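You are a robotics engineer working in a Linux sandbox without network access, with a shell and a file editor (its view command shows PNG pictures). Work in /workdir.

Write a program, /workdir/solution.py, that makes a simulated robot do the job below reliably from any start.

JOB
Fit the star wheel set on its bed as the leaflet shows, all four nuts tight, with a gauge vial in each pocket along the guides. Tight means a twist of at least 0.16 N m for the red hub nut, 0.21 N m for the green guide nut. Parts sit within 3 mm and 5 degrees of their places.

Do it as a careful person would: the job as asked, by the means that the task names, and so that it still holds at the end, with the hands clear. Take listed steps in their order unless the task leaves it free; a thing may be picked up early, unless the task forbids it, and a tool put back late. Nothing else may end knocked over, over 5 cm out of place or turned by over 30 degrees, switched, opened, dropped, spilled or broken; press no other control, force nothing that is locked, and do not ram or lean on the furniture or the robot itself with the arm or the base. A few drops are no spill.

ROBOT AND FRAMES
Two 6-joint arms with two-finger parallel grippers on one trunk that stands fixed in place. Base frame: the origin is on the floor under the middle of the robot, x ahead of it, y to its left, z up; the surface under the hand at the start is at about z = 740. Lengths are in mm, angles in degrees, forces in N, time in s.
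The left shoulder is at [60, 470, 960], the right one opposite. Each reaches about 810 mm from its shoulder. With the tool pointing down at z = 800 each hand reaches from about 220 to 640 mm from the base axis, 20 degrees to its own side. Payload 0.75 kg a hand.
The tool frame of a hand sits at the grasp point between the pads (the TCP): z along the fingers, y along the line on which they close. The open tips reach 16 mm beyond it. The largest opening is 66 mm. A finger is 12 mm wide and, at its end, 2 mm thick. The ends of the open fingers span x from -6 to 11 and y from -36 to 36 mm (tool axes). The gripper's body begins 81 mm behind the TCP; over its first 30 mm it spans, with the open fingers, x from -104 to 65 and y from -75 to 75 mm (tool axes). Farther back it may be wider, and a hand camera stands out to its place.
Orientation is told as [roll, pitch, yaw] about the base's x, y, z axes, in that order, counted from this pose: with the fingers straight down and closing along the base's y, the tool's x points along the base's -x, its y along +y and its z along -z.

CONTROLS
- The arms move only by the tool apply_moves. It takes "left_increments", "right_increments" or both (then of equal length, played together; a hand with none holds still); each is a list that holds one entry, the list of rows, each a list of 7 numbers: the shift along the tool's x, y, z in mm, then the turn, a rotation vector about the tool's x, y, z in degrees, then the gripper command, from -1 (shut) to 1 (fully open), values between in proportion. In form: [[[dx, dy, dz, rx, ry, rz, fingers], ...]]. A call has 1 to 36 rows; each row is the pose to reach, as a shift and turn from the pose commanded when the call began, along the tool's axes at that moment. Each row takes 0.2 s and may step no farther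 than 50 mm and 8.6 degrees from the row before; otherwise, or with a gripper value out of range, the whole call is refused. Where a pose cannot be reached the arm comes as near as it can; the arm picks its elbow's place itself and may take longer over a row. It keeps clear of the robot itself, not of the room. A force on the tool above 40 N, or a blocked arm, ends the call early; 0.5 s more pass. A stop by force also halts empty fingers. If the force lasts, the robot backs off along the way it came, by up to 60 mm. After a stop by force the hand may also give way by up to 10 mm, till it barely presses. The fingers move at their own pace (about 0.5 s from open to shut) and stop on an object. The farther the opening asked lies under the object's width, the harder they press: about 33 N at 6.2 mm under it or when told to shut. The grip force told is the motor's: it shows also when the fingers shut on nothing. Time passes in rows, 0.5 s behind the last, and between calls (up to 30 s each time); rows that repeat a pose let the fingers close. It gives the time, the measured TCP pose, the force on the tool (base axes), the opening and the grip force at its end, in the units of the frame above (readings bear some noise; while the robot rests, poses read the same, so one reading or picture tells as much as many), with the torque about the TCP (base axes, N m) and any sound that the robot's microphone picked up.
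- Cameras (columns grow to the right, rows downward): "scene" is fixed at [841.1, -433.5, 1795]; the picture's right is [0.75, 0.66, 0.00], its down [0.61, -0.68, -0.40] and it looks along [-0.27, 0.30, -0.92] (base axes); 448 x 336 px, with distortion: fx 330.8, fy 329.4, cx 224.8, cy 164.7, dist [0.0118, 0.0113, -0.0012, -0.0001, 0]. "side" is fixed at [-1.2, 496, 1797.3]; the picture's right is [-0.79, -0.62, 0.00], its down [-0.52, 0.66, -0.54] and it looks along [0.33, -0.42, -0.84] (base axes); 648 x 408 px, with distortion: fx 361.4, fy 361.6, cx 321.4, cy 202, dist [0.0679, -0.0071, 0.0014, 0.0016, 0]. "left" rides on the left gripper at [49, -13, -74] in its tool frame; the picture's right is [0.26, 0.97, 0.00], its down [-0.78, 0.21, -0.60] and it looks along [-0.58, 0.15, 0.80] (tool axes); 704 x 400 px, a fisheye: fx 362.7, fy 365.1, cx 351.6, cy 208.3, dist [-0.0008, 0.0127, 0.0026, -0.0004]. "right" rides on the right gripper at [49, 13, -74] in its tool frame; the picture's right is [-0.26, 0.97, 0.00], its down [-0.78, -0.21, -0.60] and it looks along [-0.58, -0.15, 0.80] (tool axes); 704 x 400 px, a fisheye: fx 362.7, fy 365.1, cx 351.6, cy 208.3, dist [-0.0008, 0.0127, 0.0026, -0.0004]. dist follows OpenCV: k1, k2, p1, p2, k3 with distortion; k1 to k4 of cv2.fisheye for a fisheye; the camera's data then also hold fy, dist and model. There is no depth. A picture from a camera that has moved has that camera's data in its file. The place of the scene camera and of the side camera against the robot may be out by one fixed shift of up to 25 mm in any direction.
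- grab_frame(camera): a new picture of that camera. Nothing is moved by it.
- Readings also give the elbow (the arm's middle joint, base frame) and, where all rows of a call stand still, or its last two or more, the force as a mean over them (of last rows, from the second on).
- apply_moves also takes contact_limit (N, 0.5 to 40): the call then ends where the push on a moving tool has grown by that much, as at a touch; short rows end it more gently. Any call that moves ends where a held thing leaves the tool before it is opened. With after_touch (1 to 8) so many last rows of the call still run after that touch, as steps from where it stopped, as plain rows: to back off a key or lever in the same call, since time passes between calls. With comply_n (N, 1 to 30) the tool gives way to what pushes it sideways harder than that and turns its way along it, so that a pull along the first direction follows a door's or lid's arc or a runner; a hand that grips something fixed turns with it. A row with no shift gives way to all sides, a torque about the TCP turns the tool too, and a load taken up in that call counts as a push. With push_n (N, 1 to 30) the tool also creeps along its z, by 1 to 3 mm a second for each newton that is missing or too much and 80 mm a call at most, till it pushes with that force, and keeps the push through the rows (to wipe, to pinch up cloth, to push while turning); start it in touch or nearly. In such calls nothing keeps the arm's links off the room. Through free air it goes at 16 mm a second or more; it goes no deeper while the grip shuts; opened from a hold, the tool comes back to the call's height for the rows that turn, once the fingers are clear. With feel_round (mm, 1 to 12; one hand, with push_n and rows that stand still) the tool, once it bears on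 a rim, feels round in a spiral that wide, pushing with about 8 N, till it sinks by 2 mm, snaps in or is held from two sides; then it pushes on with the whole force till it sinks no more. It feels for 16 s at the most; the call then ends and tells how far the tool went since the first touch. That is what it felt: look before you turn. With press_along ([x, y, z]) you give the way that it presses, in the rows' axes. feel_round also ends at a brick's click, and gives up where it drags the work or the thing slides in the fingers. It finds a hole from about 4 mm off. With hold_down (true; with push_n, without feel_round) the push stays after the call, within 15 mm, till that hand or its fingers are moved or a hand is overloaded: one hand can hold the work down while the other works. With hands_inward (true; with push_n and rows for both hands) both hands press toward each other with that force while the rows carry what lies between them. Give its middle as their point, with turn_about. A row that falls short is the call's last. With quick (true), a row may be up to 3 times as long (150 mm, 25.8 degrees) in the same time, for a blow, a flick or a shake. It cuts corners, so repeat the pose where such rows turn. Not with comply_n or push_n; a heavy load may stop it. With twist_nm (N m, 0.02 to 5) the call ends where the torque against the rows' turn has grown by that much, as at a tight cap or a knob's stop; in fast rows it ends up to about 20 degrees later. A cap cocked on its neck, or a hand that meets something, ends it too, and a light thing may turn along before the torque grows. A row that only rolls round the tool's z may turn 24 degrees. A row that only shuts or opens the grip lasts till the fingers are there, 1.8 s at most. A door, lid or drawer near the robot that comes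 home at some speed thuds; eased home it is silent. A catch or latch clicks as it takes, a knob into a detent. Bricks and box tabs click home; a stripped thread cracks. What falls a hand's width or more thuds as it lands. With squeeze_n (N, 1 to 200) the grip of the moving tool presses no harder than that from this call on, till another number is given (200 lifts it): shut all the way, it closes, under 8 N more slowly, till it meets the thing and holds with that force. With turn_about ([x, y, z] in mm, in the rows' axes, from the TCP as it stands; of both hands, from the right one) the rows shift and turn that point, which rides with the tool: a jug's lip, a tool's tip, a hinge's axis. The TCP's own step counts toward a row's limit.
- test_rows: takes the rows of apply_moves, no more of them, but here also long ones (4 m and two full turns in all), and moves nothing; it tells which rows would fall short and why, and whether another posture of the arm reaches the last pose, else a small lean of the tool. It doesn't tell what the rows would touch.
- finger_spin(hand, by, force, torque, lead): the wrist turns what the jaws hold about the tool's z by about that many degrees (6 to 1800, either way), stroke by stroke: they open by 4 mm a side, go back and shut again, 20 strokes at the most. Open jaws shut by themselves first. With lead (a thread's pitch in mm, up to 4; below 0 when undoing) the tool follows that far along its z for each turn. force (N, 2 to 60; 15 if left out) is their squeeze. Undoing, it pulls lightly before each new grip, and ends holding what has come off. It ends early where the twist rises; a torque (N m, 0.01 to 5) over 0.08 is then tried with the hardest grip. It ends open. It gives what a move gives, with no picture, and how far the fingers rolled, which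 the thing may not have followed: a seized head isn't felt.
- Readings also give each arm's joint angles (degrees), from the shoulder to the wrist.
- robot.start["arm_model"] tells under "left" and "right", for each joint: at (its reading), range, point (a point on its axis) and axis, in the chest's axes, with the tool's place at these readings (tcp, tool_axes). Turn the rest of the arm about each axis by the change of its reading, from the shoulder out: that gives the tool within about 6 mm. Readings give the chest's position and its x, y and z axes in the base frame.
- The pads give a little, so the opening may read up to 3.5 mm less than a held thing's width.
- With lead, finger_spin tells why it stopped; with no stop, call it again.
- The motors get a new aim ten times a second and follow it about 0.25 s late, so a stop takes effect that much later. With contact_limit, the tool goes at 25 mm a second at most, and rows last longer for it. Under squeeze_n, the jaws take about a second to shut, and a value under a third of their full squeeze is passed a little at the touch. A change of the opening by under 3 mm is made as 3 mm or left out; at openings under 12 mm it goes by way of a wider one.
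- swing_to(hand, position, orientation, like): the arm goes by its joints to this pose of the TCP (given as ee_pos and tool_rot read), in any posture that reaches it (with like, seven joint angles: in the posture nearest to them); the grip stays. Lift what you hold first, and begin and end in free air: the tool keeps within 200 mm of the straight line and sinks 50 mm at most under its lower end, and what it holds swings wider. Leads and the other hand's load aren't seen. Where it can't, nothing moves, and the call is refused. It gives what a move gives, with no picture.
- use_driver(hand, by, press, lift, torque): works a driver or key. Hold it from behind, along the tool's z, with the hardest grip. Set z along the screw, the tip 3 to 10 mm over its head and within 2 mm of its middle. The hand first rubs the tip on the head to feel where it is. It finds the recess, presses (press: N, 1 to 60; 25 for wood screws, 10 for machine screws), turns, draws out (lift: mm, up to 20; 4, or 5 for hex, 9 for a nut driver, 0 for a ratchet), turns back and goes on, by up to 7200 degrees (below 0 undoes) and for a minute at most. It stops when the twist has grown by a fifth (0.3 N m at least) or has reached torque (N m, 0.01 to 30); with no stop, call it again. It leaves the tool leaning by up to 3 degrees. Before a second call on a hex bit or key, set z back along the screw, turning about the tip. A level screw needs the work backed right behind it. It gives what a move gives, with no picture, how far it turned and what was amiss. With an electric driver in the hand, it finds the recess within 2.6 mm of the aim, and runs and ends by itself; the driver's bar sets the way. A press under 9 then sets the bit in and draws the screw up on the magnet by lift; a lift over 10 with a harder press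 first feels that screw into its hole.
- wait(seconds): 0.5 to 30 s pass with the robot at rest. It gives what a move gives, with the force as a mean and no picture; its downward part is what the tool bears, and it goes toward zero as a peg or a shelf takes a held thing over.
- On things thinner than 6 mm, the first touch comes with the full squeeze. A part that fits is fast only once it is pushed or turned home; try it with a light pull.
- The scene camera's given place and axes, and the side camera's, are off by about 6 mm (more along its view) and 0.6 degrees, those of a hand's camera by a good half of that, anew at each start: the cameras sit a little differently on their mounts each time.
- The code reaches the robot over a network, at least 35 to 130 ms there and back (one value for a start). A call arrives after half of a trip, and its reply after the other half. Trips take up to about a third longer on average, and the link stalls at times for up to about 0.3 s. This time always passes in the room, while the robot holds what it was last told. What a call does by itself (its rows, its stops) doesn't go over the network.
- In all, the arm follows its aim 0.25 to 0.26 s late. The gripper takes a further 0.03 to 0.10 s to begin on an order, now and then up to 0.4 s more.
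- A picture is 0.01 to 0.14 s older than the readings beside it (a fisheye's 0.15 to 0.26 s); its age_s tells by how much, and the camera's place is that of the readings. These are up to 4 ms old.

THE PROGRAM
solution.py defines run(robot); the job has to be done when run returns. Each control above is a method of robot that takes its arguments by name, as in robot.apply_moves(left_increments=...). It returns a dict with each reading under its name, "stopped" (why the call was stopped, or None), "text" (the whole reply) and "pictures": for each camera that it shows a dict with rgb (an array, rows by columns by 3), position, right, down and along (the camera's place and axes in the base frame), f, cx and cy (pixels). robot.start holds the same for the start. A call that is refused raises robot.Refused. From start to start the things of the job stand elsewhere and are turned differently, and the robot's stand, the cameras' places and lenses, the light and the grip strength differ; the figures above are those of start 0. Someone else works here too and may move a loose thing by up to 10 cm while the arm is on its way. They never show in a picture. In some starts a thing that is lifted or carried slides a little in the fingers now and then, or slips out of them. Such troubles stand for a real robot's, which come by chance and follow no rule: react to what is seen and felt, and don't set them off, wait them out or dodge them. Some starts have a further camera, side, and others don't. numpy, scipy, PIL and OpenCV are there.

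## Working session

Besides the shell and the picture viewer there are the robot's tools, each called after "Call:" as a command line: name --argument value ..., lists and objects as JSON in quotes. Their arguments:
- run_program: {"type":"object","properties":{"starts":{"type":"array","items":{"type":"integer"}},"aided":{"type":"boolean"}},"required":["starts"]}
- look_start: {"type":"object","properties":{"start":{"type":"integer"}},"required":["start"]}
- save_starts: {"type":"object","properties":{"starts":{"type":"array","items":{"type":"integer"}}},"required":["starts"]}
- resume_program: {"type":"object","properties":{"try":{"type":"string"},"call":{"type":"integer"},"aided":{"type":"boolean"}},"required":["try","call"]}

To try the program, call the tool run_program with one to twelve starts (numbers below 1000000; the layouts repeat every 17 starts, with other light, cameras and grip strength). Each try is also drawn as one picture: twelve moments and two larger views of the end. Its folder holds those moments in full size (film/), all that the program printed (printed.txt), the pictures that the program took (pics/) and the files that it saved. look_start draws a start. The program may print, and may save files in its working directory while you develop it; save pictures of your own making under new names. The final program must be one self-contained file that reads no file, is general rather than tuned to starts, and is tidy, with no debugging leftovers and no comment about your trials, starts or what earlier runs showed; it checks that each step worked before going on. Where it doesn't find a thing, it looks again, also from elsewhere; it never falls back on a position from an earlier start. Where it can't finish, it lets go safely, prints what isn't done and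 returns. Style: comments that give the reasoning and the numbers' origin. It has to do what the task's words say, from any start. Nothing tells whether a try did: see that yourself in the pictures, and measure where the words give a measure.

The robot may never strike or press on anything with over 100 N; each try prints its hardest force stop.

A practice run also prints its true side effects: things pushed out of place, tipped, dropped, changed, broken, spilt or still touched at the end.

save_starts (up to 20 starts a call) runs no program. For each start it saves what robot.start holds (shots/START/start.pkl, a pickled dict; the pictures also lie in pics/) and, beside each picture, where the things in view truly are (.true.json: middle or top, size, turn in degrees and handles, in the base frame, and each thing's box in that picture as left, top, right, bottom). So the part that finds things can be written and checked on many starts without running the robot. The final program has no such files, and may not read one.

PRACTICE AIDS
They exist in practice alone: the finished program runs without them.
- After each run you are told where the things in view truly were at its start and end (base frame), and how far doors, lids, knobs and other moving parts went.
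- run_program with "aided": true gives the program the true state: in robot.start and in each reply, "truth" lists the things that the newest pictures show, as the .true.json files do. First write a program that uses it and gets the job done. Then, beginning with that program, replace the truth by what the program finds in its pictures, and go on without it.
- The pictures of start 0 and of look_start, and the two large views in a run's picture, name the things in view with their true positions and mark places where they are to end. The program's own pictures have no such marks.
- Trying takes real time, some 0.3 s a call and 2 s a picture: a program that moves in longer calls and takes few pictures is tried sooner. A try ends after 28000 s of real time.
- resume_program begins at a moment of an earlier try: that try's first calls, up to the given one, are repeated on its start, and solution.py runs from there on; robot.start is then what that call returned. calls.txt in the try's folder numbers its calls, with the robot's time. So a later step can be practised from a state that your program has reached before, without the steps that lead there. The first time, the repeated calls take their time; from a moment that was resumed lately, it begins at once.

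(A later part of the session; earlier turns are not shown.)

View /workdir/view/a.png

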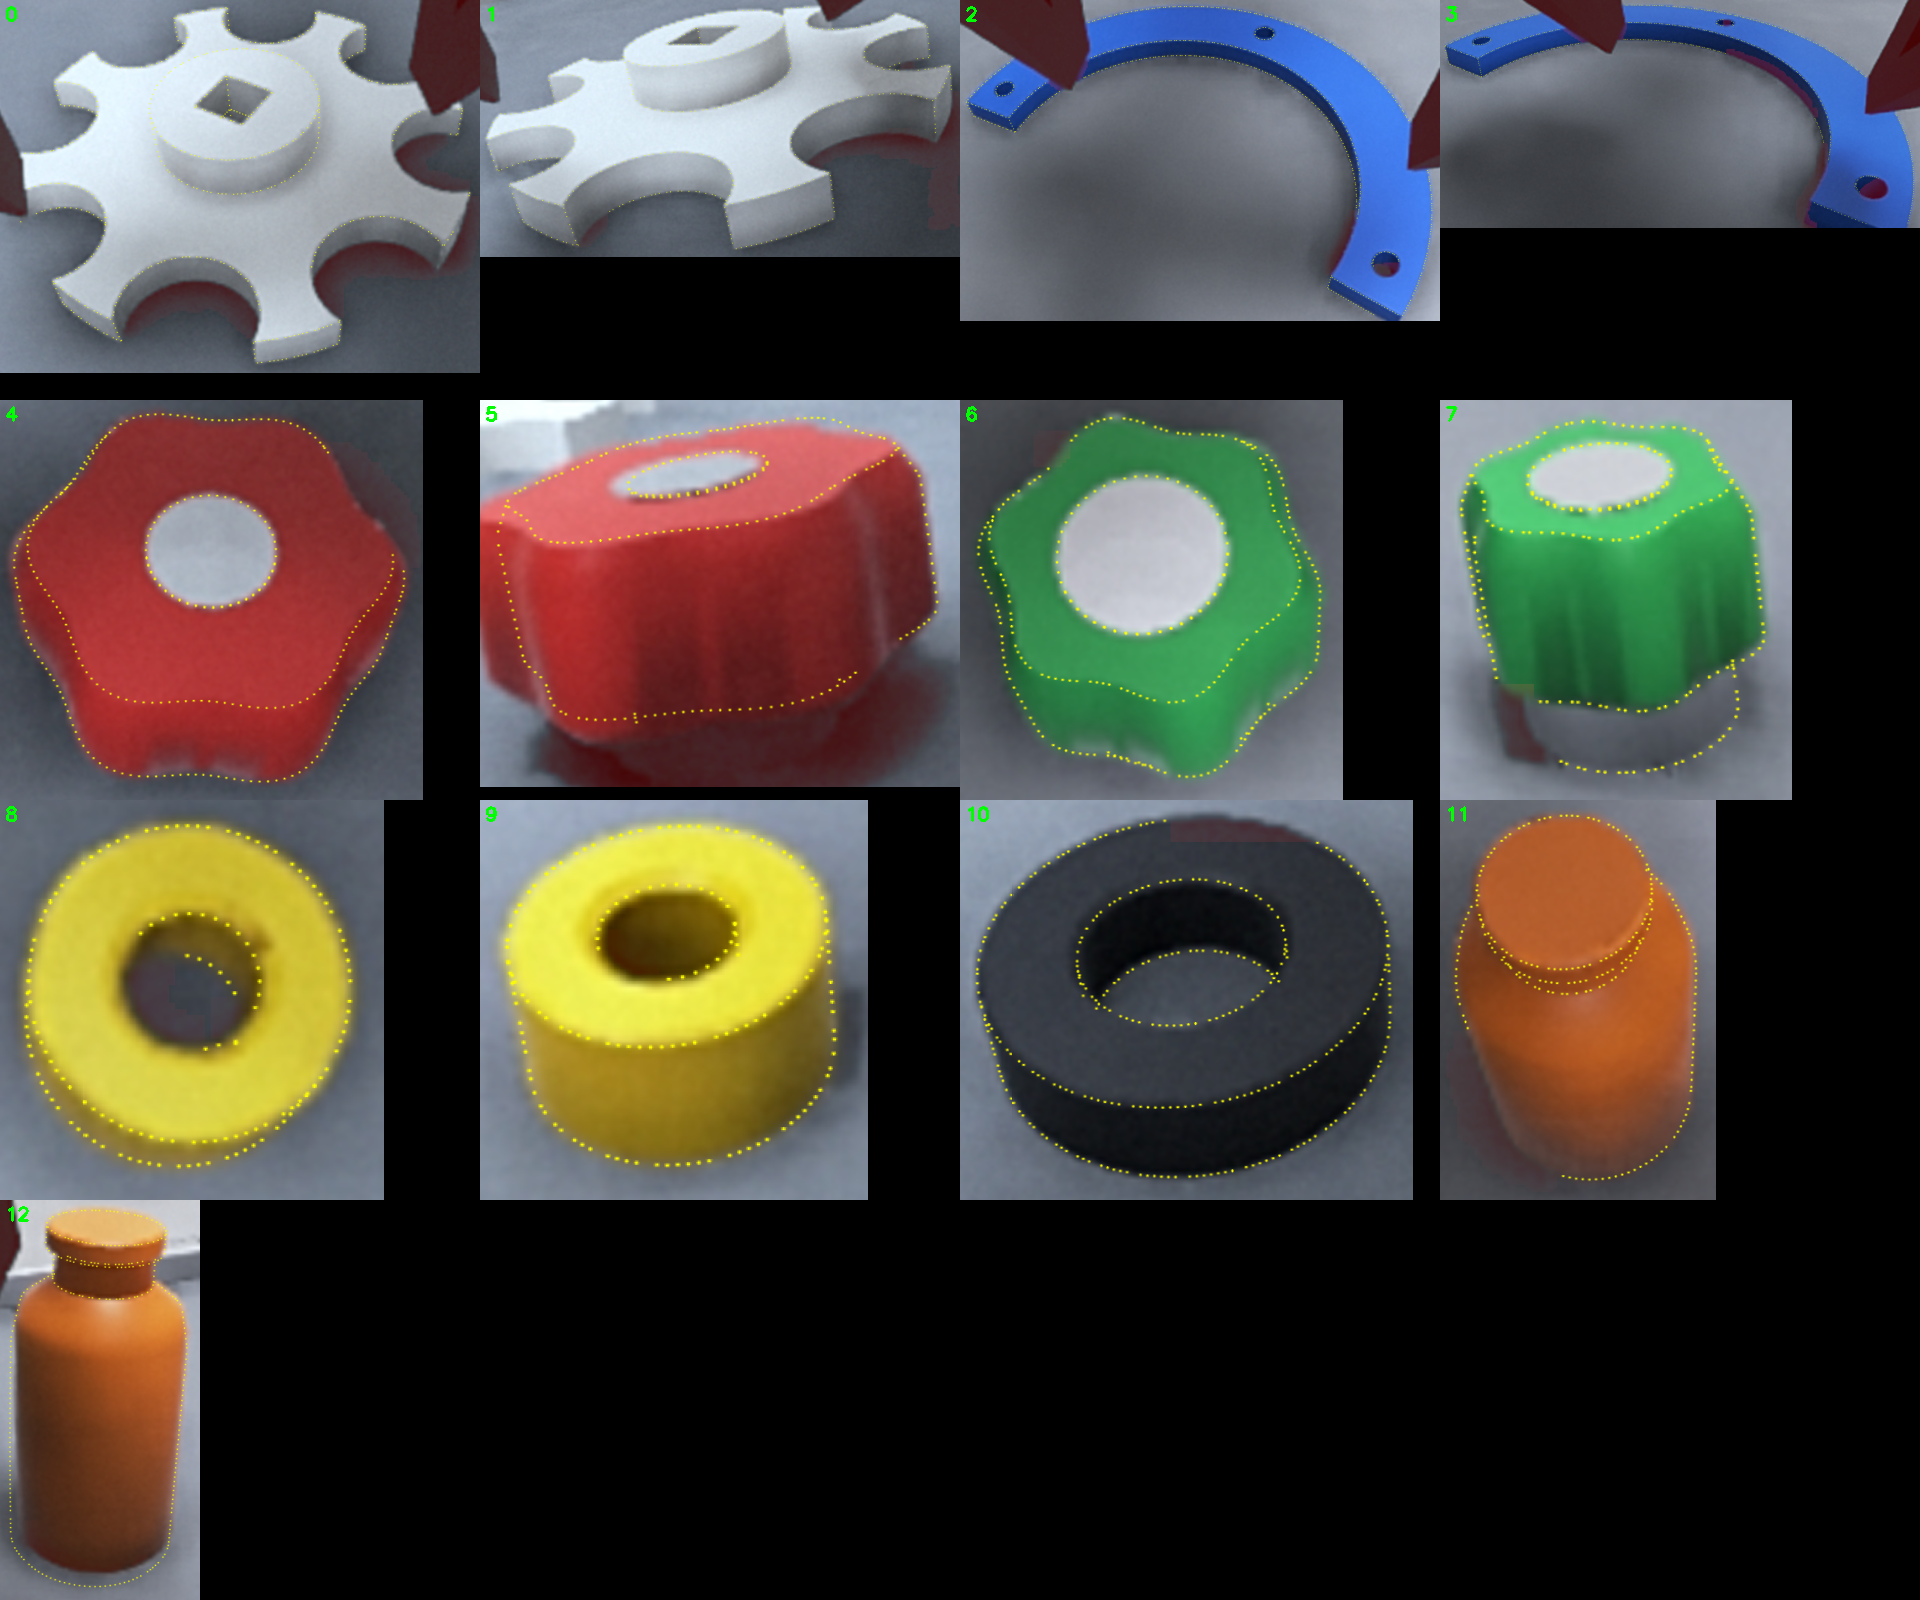

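```bash
cd /workdir; ls -la . src dev tools runs view | head -120; cat src/*.py
```

```text
.:
total 48
drwxr-xr-x 10 agent agent 4096 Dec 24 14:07 .
drwxr-xr-x 22 root  root  4096 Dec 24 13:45 ..
drwxr-xr-x  2 agent agent 4096 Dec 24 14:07 dev
drwxr-xr-x  2 agent agent 4096 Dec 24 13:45 pics
drwxr-xr-x  9 agent agent 4096 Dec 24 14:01 runs
drwxr-xr-x 19 agent agent 4096 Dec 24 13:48 shots
-rw-r--r--  1 agent agent 6089 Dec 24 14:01 solution.py
drwxr-xr-x  2 agent agent 4096 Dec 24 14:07 src
drwxr-xr-x  3 agent agent 4096 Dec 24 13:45 start0
drwxr-xr-x  2 agent agent 4096 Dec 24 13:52 tools
drwxr-xr-x  2 agent agent 4096 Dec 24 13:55 view

dev:
total 40
drwxr-xr-x  2 agent agent 4096 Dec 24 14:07 .
drwxr-xr-x 10 agent agent 4096 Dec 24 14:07 ..
-rw-r--r--  1 agent agent 2535 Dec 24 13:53 base0.py
-rw-r--r--  1 agent agent 2436 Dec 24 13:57 base1.py
-rw-r--r--  1 agent agent 1126 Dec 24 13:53 e1.py
-rw-r--r--  1 agent agent  768 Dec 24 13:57 e2.py
-rw-r--r--  1 agent agent 1700 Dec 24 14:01 e3.py
-rw-r--r--  1 agent agent 1953 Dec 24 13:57 kin.py
-rw-r--r--  1 agent agent 3543 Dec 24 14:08 lib.py
-rw-r--r--  1 agent agent 3821 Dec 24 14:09 t.py

runs:
total 36
drwxr-xr-x  9 agent agent 4096 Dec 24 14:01 .
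drwxr-xr-x 10 agent agent 4096 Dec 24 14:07 ..
drwxr-xr-x  3 agent agent 4096 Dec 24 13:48 002_start1
drwxr-xr-x  4 agent agent 4096 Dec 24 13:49 003_start0
drwxr-xr-x  4 agent agent 4096 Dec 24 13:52 004_start0
drwxr-xr-x  4 agent agent 4096 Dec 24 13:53 005_start0
drwxr-xr-x  4 agent agent 4096 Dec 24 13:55 006_start0
drwxr-xr-x  4 agent agent 4096 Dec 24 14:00 007_start0
drwxr-xr-x  4 agent agent 4096 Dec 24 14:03 008_start0

src:
total 36
drwxr-xr-x  2 agent agent  4096 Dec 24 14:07 .
drwxr-xr-x 10 agent agent  4096 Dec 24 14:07 ..
-rw-r--r--  1 agent agent   248 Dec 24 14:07 00_head.py
-rw-r--r--  1 agent agent  2286 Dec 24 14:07 10_geometry.py
-rw-r--r--  1 agent agent  5585 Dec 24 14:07 20_shapes.py
-rw-r--r--  1 agent agent 10598 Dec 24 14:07 30_vision.py

tools:
total 24
drwxr-xr-x  2 agent agent 4096 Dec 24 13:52 .
drwxr-xr-x 10 agent agent 4096 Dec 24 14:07 ..
-rw-r--r--  1 agent agent 1683 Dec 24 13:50 cam.py
-rw-r--r--  1 agent agent  848 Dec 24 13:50 o.py
-rw-r--r--  1 agent agent  515 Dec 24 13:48 sheet.py
-rw-r--r--  1 agent agent  822 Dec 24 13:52 v.py

view:
total 11044
drwxr-xr-x  2 agent agent    4096 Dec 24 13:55 .
drwxr-xr-x 10 agent agent    4096 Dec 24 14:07 ..
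-rw-r--r--  1 agent agent 1906058 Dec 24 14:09 a.png
-rw-r--r--  1 agent agent 5124359 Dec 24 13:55 b.png
-rw-r--r--  1 agent agent 4263569 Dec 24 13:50 sheet.png
"""Fits the star wheel set on its bed."""
import math
from collections import namedtuple
from functools import cached_property

import cv2
import numpy as np
from scipy.ndimage import maximum_filter1d
from scipy.spatial.transform import Rotation


# ---------------------------------------------------------------------------------------------
# Frames.  A pose is a 4 x 4 matrix, lengths are in mm and angles in degrees.
# ---------------------------------------------------------------------------------------------

X, Y, Z = np.eye(3)
TOOL_DOWN = np.diag([-1.0, 1.0, -1.0])  # the tool's axes at roll = pitch = yaw = 0


def turn(vector):
    return Rotation.from_rotvec(vector, degrees=True).as_matrix()


def turn_of(matrix):
    return Rotation.from_matrix(matrix).as_rotvec(degrees=True)


def about(axis, angle):
    """The turn about the x (0), y (1) or z (2) axis."""
    c, s = math.cos(math.radians(angle)), math.sin(math.radians(angle))
    i, j = (axis + 1) % 3, (axis + 2) % 3
    matrix = np.eye(3)
    matrix[i, i], matrix[i, j], matrix[j, i], matrix[j, j] = c, -s, s, c
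    return matrix


def pose(place=(0, 0, 0), axes=None):
    frame = np.eye(4)
    frame[:3, 3] = place
    if axes is not None:
        frame[:3, :3] = axes
    return frame


def upright(x, y, z, yaw=0.0):
    return pose((x, y, z), about(2, yaw))


def inverse(frame):
    return pose(-frame[:3, :3].T @ frame[:3, 3], frame[:3, :3].T)


def moved(frame, points):
    return np.asarray(points, float) @ frame[:3, :3].T + frame[:3, 3]


def shifted(frame, by):
    return pose(frame[:3, 3] + by, frame[:3, :3])


def nudge(six):
    """The pose of a shift (first three numbers) and a rotation vector (last three)."""
    return pose(six[:3], turn(six[3:]))


def gap(goal, now):
    """The shift and the turn, in the outer frame's axes, that lead from one pose to another."""
    return np.r_[goal[:3, 3] - now[:3, 3], turn_of(goal[:3, :3] @ now[:3, :3].T)]


def yaw_of(frame):
    return math.degrees(math.atan2(frame[1, 0] - frame[0, 1], frame[0, 0] + frame[1, 1]))


def tilt_of(frame):
    return math.degrees(math.acos(np.clip(frame[2, 2], -1, 1)))


def bearing(vector):
    return math.degrees(math.atan2(vector[1], vector[0]))


def heading(angle):
    return about(2, angle)[:, 0]


def wrap(angle, period=360.0):
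    return (angle + period / 2) % period - period / 2


def unit(vectors):
    return vectors / (np.linalg.norm(vectors, axis=-1, keepdims=True) + 1e-12)


def length(vector):
    return float(np.linalg.norm(vector))


# ---------------------------------------------------------------------------------------------
# Solids: their edges as a camera sees them, and what they hide.
# ---------------------------------------------------------------------------------------------

def arc(radius, start=0.0, end=360.0, middle=(0, 0), count=48):
    angles = np.radians(np.linspace(start, end, count, endpoint=abs(end - start) < 360))
    return np.c_[np.cos(angles), np.sin(angles)] * radius + middle


def box(x0, x1, y0, y1):
    return np.array([(x0, y0), (x1, y0), (x1, y1), (x0, y1)], float)


class Solid:
    """An anticlockwise outline, scaled along z by a profile of (scale, z), with upright holes."""

    CELL = 0.25  # of the raster that tells how far a point lies from the outline
    RIM = 40  # that raster's border, in cells

    def __init__(self, outline, profile, holes=(), at=(0, 0), spacing=1.0):
        self.at = np.array([*at, 0.0])
        self.scales, self.heights = np.array(profile, float).T
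        self.size = self.scales.max()
        walls = [self._wall(outline, self.scales, self.heights, spacing)]
        for hole in holes:
            walls.append(self._wall(hole[::-1], np.ones(2), self.heights[[0, -1]], spacing))
        self.edges = np.vstack(walls)
        self.edges[:, :3] += self.at
        self.low = np.r_[outline.min(0) * self.size, self.heights[0]]
        self.high = np.r_[outline.max(0) * self.size, self.heights[-1]]
        self.corner = self.low[:2] - self.RIM * self.CELL
        cells = ((self.high[:2] - self.low[:2]) / self.CELL).astype(int) + 2 * self.RIM
        mask = np.zeros(cells[::-1], np.uint8)
        for k, line in enumerate([outline * self.size, *holes]):
            cv2.fillPoly(mask, [np.round((line - self.corner) / self.CELL * 16).astype(np.int32)], int(k == 0), shift=4)
        self.field = self.CELL * (cv2.distanceTransform(1 - mask, cv2.DIST_L2, 5) - cv2.distanceTransform(mask, cv2.DIST_L2, 5))

    @staticmethod
    def _wall(outline, scales, heights, spacing):
        """Samples of the wall's mesh edges: point, step along the edge, both faces' normals."""
        rings = np.array([np.c_[outline * s, np.full(len(outline), z)] for s, z in zip(scales, heights)])
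        ahead = np.roll(rings, -1, 1)
        faces = unit(np.cross(ahead[:-1] + ahead[1:] - rings[:-1] - rings[1:], rings[1:] + ahead[1:] - rings[:-1] - ahead[:-1]))
        cap = np.tile(Z, (1, len(outline), 1))
        capped = np.concatenate([-cap, faces, cap])
        around = np.concatenate([rings, ahead - rings, capped[:-1], capped[1:]], 2).reshape(-1, 12)
        upward = np.concatenate([rings[:-1], rings[1:] - rings[:-1], np.roll(faces, 1, 1), faces], 2).reshape(-1, 12)
        edges = np.vstack([around, upward])
        counts = np.ceil(np.linalg.norm(edges[:, 3:6], axis=1) / spacing).astype(int)
        samples = np.repeat(edges, counts, 0)
        samples[:, 3:6] /= np.repeat(counts, counts)[:, None]
        samples[:, :3] += samples[:, 3:6] * (np.concatenate([np.arange(n) for n in counts]) + 0.5)[:, None]
        return samples

    def distance(self, points):
        """About how far points lie outside the solid (below 0: inside)."""
        points = points - self.at
        scale = np.interp(points[..., 2], self.heights, self.scales) / self.size
        cell = (points[..., :2] / scale[..., None] - self.corner) / self.CELL
        kept = np.clip(cell, 0, np.array(self.field.shape[::-1]) - 1)
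        index = (kept + 0.5).astype(int)
        aside = scale * (self.field[index[..., 1], index[..., 0]] + self.CELL * np.linalg.norm(cell - kept, axis=-1))
        above = np.maximum(self.heights[0] - points[..., 2], points[..., 2] - self.heights[-1])
        return np.where((aside > 0) & (above > 0), np.hypot(aside, above), np.maximum(aside, above))

    def hides(self, eye, points):
        """Whether the solid lies between the eye and each point."""
        way = eye - points
        safe = np.where(np.abs(way) < 1e-9, 1e-9, way)
        ends = np.stack([(self.low + self.at - points) / safe, (self.high + self.at - points) / safe])
        enter, leave = np.maximum(ends.min(0).max(1), 0), np.minimum(ends.max(0).min(1), 1)
        hidden = enter < leave
        if hidden.any():
            steps = np.linspace(enter[hidden], leave[hidden], 20, axis=1)[..., None]
            hidden[hidden] = (self.distance(points[hidden, None] + way[hidden, None] * steps) < -0.5).any(1)
        return hidden


def lathe(profile, bore=None, at=(0, 0)):
    """A turned solid from (radius, z) pairs."""
    return Solid(arc(1.0), profile, [arc(bore, count=32)] if bore else [], at)


class Shape:
    """A rigid thing made of solids, its origin in the middle of its underside."""

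    SHARP = math.cos(math.radians(50))  # flatter creases show too faintly to be relied on

    def __init__(self, *solids):
        self.solids = solids
        self.edges = np.vstack([solid.edges for solid in solids])
        self.sharp = (self.edges[:, 6:9] * self.edges[:, 9:12]).sum(1) < self.SHARP

    def contours(self, eye):
        """Points and steps of the outlines and creases that face the eye."""
        sight = eye - self.edges[:, :3]
        first, second = (self.edges[:, 6:9] * sight).sum(1) > 0, (self.edges[:, 9:12] * sight).sum(1) > 0
        return self.edges[(first != second) | (self.sharp & first), :6]

    def hides(self, eye, points):
        return np.any([solid.hides(eye, points) for solid in self.solids], 0)

    def distance(self, points):
        return np.min([solid.distance(points) for solid in self.solids], 0)


# ---------------------------------------------------------------------------------------------
# Pictures, and fitting known shapes to their edges.
# ---------------------------------------------------------------------------------------------

class View:
    """One picture with its lens.  Points are given in the camera's own frame."""

    BINS = 8  # of the edges' directions

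    def __init__(self, picture):
        self.rgb = picture["rgb"]
        self.focal = np.array([picture["f"], picture.get("fy", picture["f"])])
        self.centre = np.array([picture["cx"], picture["cy"]])
        self.dist = np.array(picture.get("dist", np.zeros(5)), float)
        self.fisheye = picture.get("model") == "fisheye"
        self.told = pose(picture["position"], Rotation.from_matrix(np.array([picture[k] for k in ("right", "down", "along")]).T).as_matrix())
        self.size = np.array(self.rgb.shape[1::-1])
        self.blind = np.zeros(self.rgb.shape[:2], bool)  # where the hand's own fingers are
        self.smooth = cv2.GaussianBlur(self.rgb.astype(np.float32), (0, 0), 0.8)

    def pixels(self, points):
        k = self.dist
        if self.fisheye:
            off = np.hypot(points[..., 0], points[..., 1]) + 1e-9
            angle = np.arctan2(off, points[..., 2])
            bent = angle * np.polyval([k[3], k[2], k[1], k[0], 1], np.minimum(angle, 1.4) ** 2)
            return self.centre + self.focal * points[..., :2] * (bent / off)[..., None]
        x, y = (points[..., i] / np.maximum(points[..., 2], 1e-6) for i in (0, 1))
        r2 = x * x + y * y
        gain = np.polyval([k[4], k[1], k[0], 1], np.minimum(r2, 3))
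        return self.centre + self.focal * np.stack([x * gain + 2 * k[2] * x * y + k[3] * (r2 + 2 * x * x),
                                                    y * gain + 2 * k[3] * x * y + k[2] * (r2 + 2 * y * y)], -1)

    def rays(self, pixels):
        pixels = np.array(pixels, float).reshape(-1, 1, 2)
        lens = np.array([[self.focal[0], 0, self.centre[0]], [0, self.focal[1], self.centre[1]], [0, 0, 1]])
        flat = (cv2.fisheye if self.fisheye else cv2).undistortPoints(pixels, lens, self.dist)[:, 0]
        return unit(np.c_[flat, np.ones(len(flat))])

    def open_at(self, pixels, margin=3):
        """Whether pixels lie in the picture and clear of the fingers."""
        inside = ((pixels >= margin) & (pixels < self.size - 1 - margin)).all(-1)
        return inside & ~self.at(self.blind, pixels)

    def at(self, image, pixels):
        index = np.clip(np.round(pixels), 0, self.size - 1).astype(int)
        return image[index[..., 1], index[..., 0]]

    @cached_property
    def slopes(self):
        return [cv2.Sobel(self.smooth, cv2.CV_32F, dx, 1 - dx, scale=1 / 8) for dx in (1, 0)]

    @cached_property
    def grain(self):
        """The slope that noise alone gives: most of a picture is plain table and wall."""
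        return max(0.35, float(np.median(np.sqrt((self.slopes[0] ** 2 + self.slopes[1] ** 2).mean(2))[~self.blind])))

    @cached_property
    def edge_maps(self):
        """For each direction, how near an edge of that direction is, less the clutter around."""
        gx, gy = self.slopes
        xx, yy, xy = (cv2.GaussianBlur(m.mean(2), (0, 0), 0.7) for m in (gx * gx, gy * gy, gx * gy))
        angle, strength = 0.5 * np.arctan2(2 * xy, xx - yy), np.sqrt(np.hypot(xx - yy, 2 * xy))
        v, u = np.indices(angle.shape, np.float32)
        ridge = (strength > 2 * self.grain) & ~self.blind
        for side in (-1, 1):
            ridge &= strength >= cv2.remap(strength, u + side * np.cos(angle), v + side * np.sin(angle), cv2.INTER_LINEAR)
        maps = []
        for k in range(self.BINS):
            chosen = ridge & (np.abs(wrap(angle - k * np.pi / self.BINS, np.pi)) < np.pi / self.BINS)
            near = np.exp(-cv2.distanceTransform((~chosen).astype(np.uint8), cv2.DIST_L2, 3) ** 2 / (2 * 2.5 ** 2))
            maps.append(near - cv2.blur(near, (25, 25)))
        return np.array(maps)

    def edges_across(self, pixels, normals, reach):
        """Offsets and weights of the edges met along each normal within reach pixels."""
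        offsets = np.arange(-reach - 1, reach + 1.1, 0.5)
        spots = (pixels[:, None] + normals[:, None] * offsets[:, None]).astype(np.float32)
        tangents = (normals[:, ::-1] * (-1, 1)).astype(np.float32)[:, None]
        gx, gy = (sum(cv2.remap(slope, spots + side * tangents, None, cv2.INTER_CUBIC, borderMode=cv2.BORDER_REPLICATE)
                      for side in (-1.5, 0, 1.5)) / 3 for slope in self.slopes)
        nx, ny = normals[:, 0, None, None], normals[:, 1, None, None]
        across, along = np.sqrt(((gx * nx + gy * ny) ** 2).mean(2)), np.sqrt(((gy * nx - gx * ny) ** 2).mean(2))
        before, here, after = across[:, :-2], across[:, 1:-1], across[:, 2:]
        peak = (here > before) & (here >= after) & (along[:, 1:-1] < 0.6 * here) & self.open_at(spots[:, 1:-1], 2)
        place = offsets[1:-1] + 0.25 * (before - after) / np.minimum(before - 2 * here + after, -1e-6) * peak
        # Faint edges count nearly as much as strong ones once they stand out of the grain, but
        # the halo of a strong edge right beside them does not.
        weight = peak * here ** 2 / (here ** 2 + (2.5 * self.grain) ** 2) * np.sqrt(here / (maximum_filter1d(here, 13, axis=1) + 1e-6))
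        best = np.argsort(-weight, 1)[:, :6]
        return np.take_along_axis(place, best, 1), np.take_along_axis(weight, best, 1)


Fit = namedtuple("Fit", "pose score share seen spread")


def sighted(view, things, blockers=(), most=900):
    """The visible contour samples of (shape, pose in the camera) pairs: points and steps."""
    found = []
    for shape, frame in things:
        edges = shape.contours(inverse(frame)[:3, 3])
        found.append(np.c_[moved(frame, edges[:, :3]), edges[:, 3:] @ frame[:3, :3].T])
    found = np.vstack(found)
    found = found[view.open_at(view.pixels(found[:, :3])) & (found[:, 2] > 10)]
    # One sample in two pixels of contour is all the picture holds.
    run = np.cumsum(np.linalg.norm(view.pixels(found[:, :3] + found[:, 3:]) - view.pixels(found[:, :3]), axis=1))
    if len(found):
        found = found[np.unique((run / max(2.0, run[-1] / (1.5 * most))).astype(int), return_index=True)[1]]
    for shape, frame in [*things, *blockers]:
        back = inverse(frame)
        found = found[~shape.hides(back[:3, 3], moved(back, found[:, :3]))]
    return found[:, :3], found[:, 3:]


def fit(view, things, guess, sigma, pivot=None, blockers=(), search=0, tries=4):
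    """Fits a rigid group of (shape, pose in the group) pairs to the picture's edges.

    guess is the group's pose in the camera.  It may be off by sigma (three shifts, three turns)
    in the frame pivot, which is the group's own if left out.  With search, the best shifts of up
    to so many pixels are tried as starts.  The result holds the pose, its score, the share of
    the contour that lies on edges, the number of samples and the remaining sigma.
    """
    pivot = guess if pivot is None else pivot
    sigma = np.array(sigma, float)

    def placed(state):
        return pivot @ nudge(state * sigma) @ inverse(pivot)

    def sample(state):
        """The contour at this state, its points taken back to the guess."""
        change = placed(state)
        points, steps = sighted(view, [(shape, change @ guess @ frame) for shape, frame in things], blockers)
        return moved(inverse(change), points), steps @ change[:3, :3]

    def linear(state, points, steps):
        change = placed(state)
        pixels = view.pixels(moved(change, points))
        normals = unit(view.pixels(moved(change, points + 0.1 * steps)) - pixels)[:, ::-1] * (-1, 1)
        flow = np.stack([view.pixels(moved(placed(state + 0.01 * e), points)) - pixels for e in np.eye(6)], -1) / 0.01
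        return pixels, normals, flow

    def refine(state, contour, widths):
        pixels, normals, flow = linear(state, *contour)
        slope = (flow * normals[..., None]).sum(1)
        offsets, weights = view.edges_across(pixels, normals, math.ceil(2.2 * widths[0]))
        step = np.zeros(6)
        for width in widths:
            for _ in range(4):
                # Each sample is drawn to the edges near it; 0.15 stands for "no edge here".
                pull = weights * np.exp(-0.5 * ((offsets - (slope @ step)[:, None]) / width) ** 2)
                trust = pull.sum(1) / (pull.sum(1) + 0.15)
                target = (pull * offsets).sum(1) / (pull.sum(1) + 1e-9)
                # Neighbouring samples err alike, so each counts for a fifth.
                weighted = slope.T * (0.2 * trust / width ** 2)
                information = weighted @ slope + np.eye(6)
                step = np.linalg.solve(information, weighted @ target - state)
        support = (weights * np.exp(-0.5 * (offsets - (slope @ step)[:, None]) ** 2)).max(1)
        state = state + step
        return state, 0.2 * support.sum() - 0.1 * state @ state, support, information

    failed = Fit(guess, -np.inf, 0.0, 0, sigma)
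    starts = [np.zeros(6)]
    contour = sample(starts[0])
    if len(contour[0]) < 12:
        return failed
    if search:
        pixels, normals, flow = linear(starts[0], *contour)
        grid = np.arange(-search, search + 1, 2)
        shifts = np.stack(np.meshgrid(grid, grid), -1)
        bins = np.round(np.arctan2(normals[:, 1], normals[:, 0]) / np.pi * view.BINS).astype(int) % view.BINS
        spots = np.clip(np.round(pixels).astype(int) + shifts[:, :, None], 0, view.size - 1)
        votes = view.edge_maps[bins, spots[..., 1], spots[..., 0]].sum(-1)
        peaks = np.argwhere(votes == cv2.dilate(votes, np.ones((3, 3))))
        peaks = peaks[np.argsort(-votes[tuple(peaks.T)])[:tries]]
        flow = flow.reshape(-1, 6)
        solve = np.linalg.solve(flow.T @ flow / len(pixels) + 4 * np.eye(6), flow.T / len(pixels))
        starts += [solve @ np.tile(shifts[tuple(peak)], len(pixels)) for peak in peaks]
    results = []
    for state in starts:
        state = refine(state, contour, (4.0, 3.0))[0]
        results.append(refine(state, contour, (2.5, 1.8, 1.2)))
    state = max(results, key=lambda result: result[1])[0]
    for widths in ((2.0, 1.4, 1.0), (1.0, 0.8)):
        contour = sample(state)
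        if len(contour[0]) < 12:
            return failed
        state, score, support, information = refine(state, contour, widths)
    spread = np.sqrt(np.diag(np.linalg.inv(information))) * sigma
    return Fit(placed(state) @ guess, score, float(support.mean()), len(support), spread)
```

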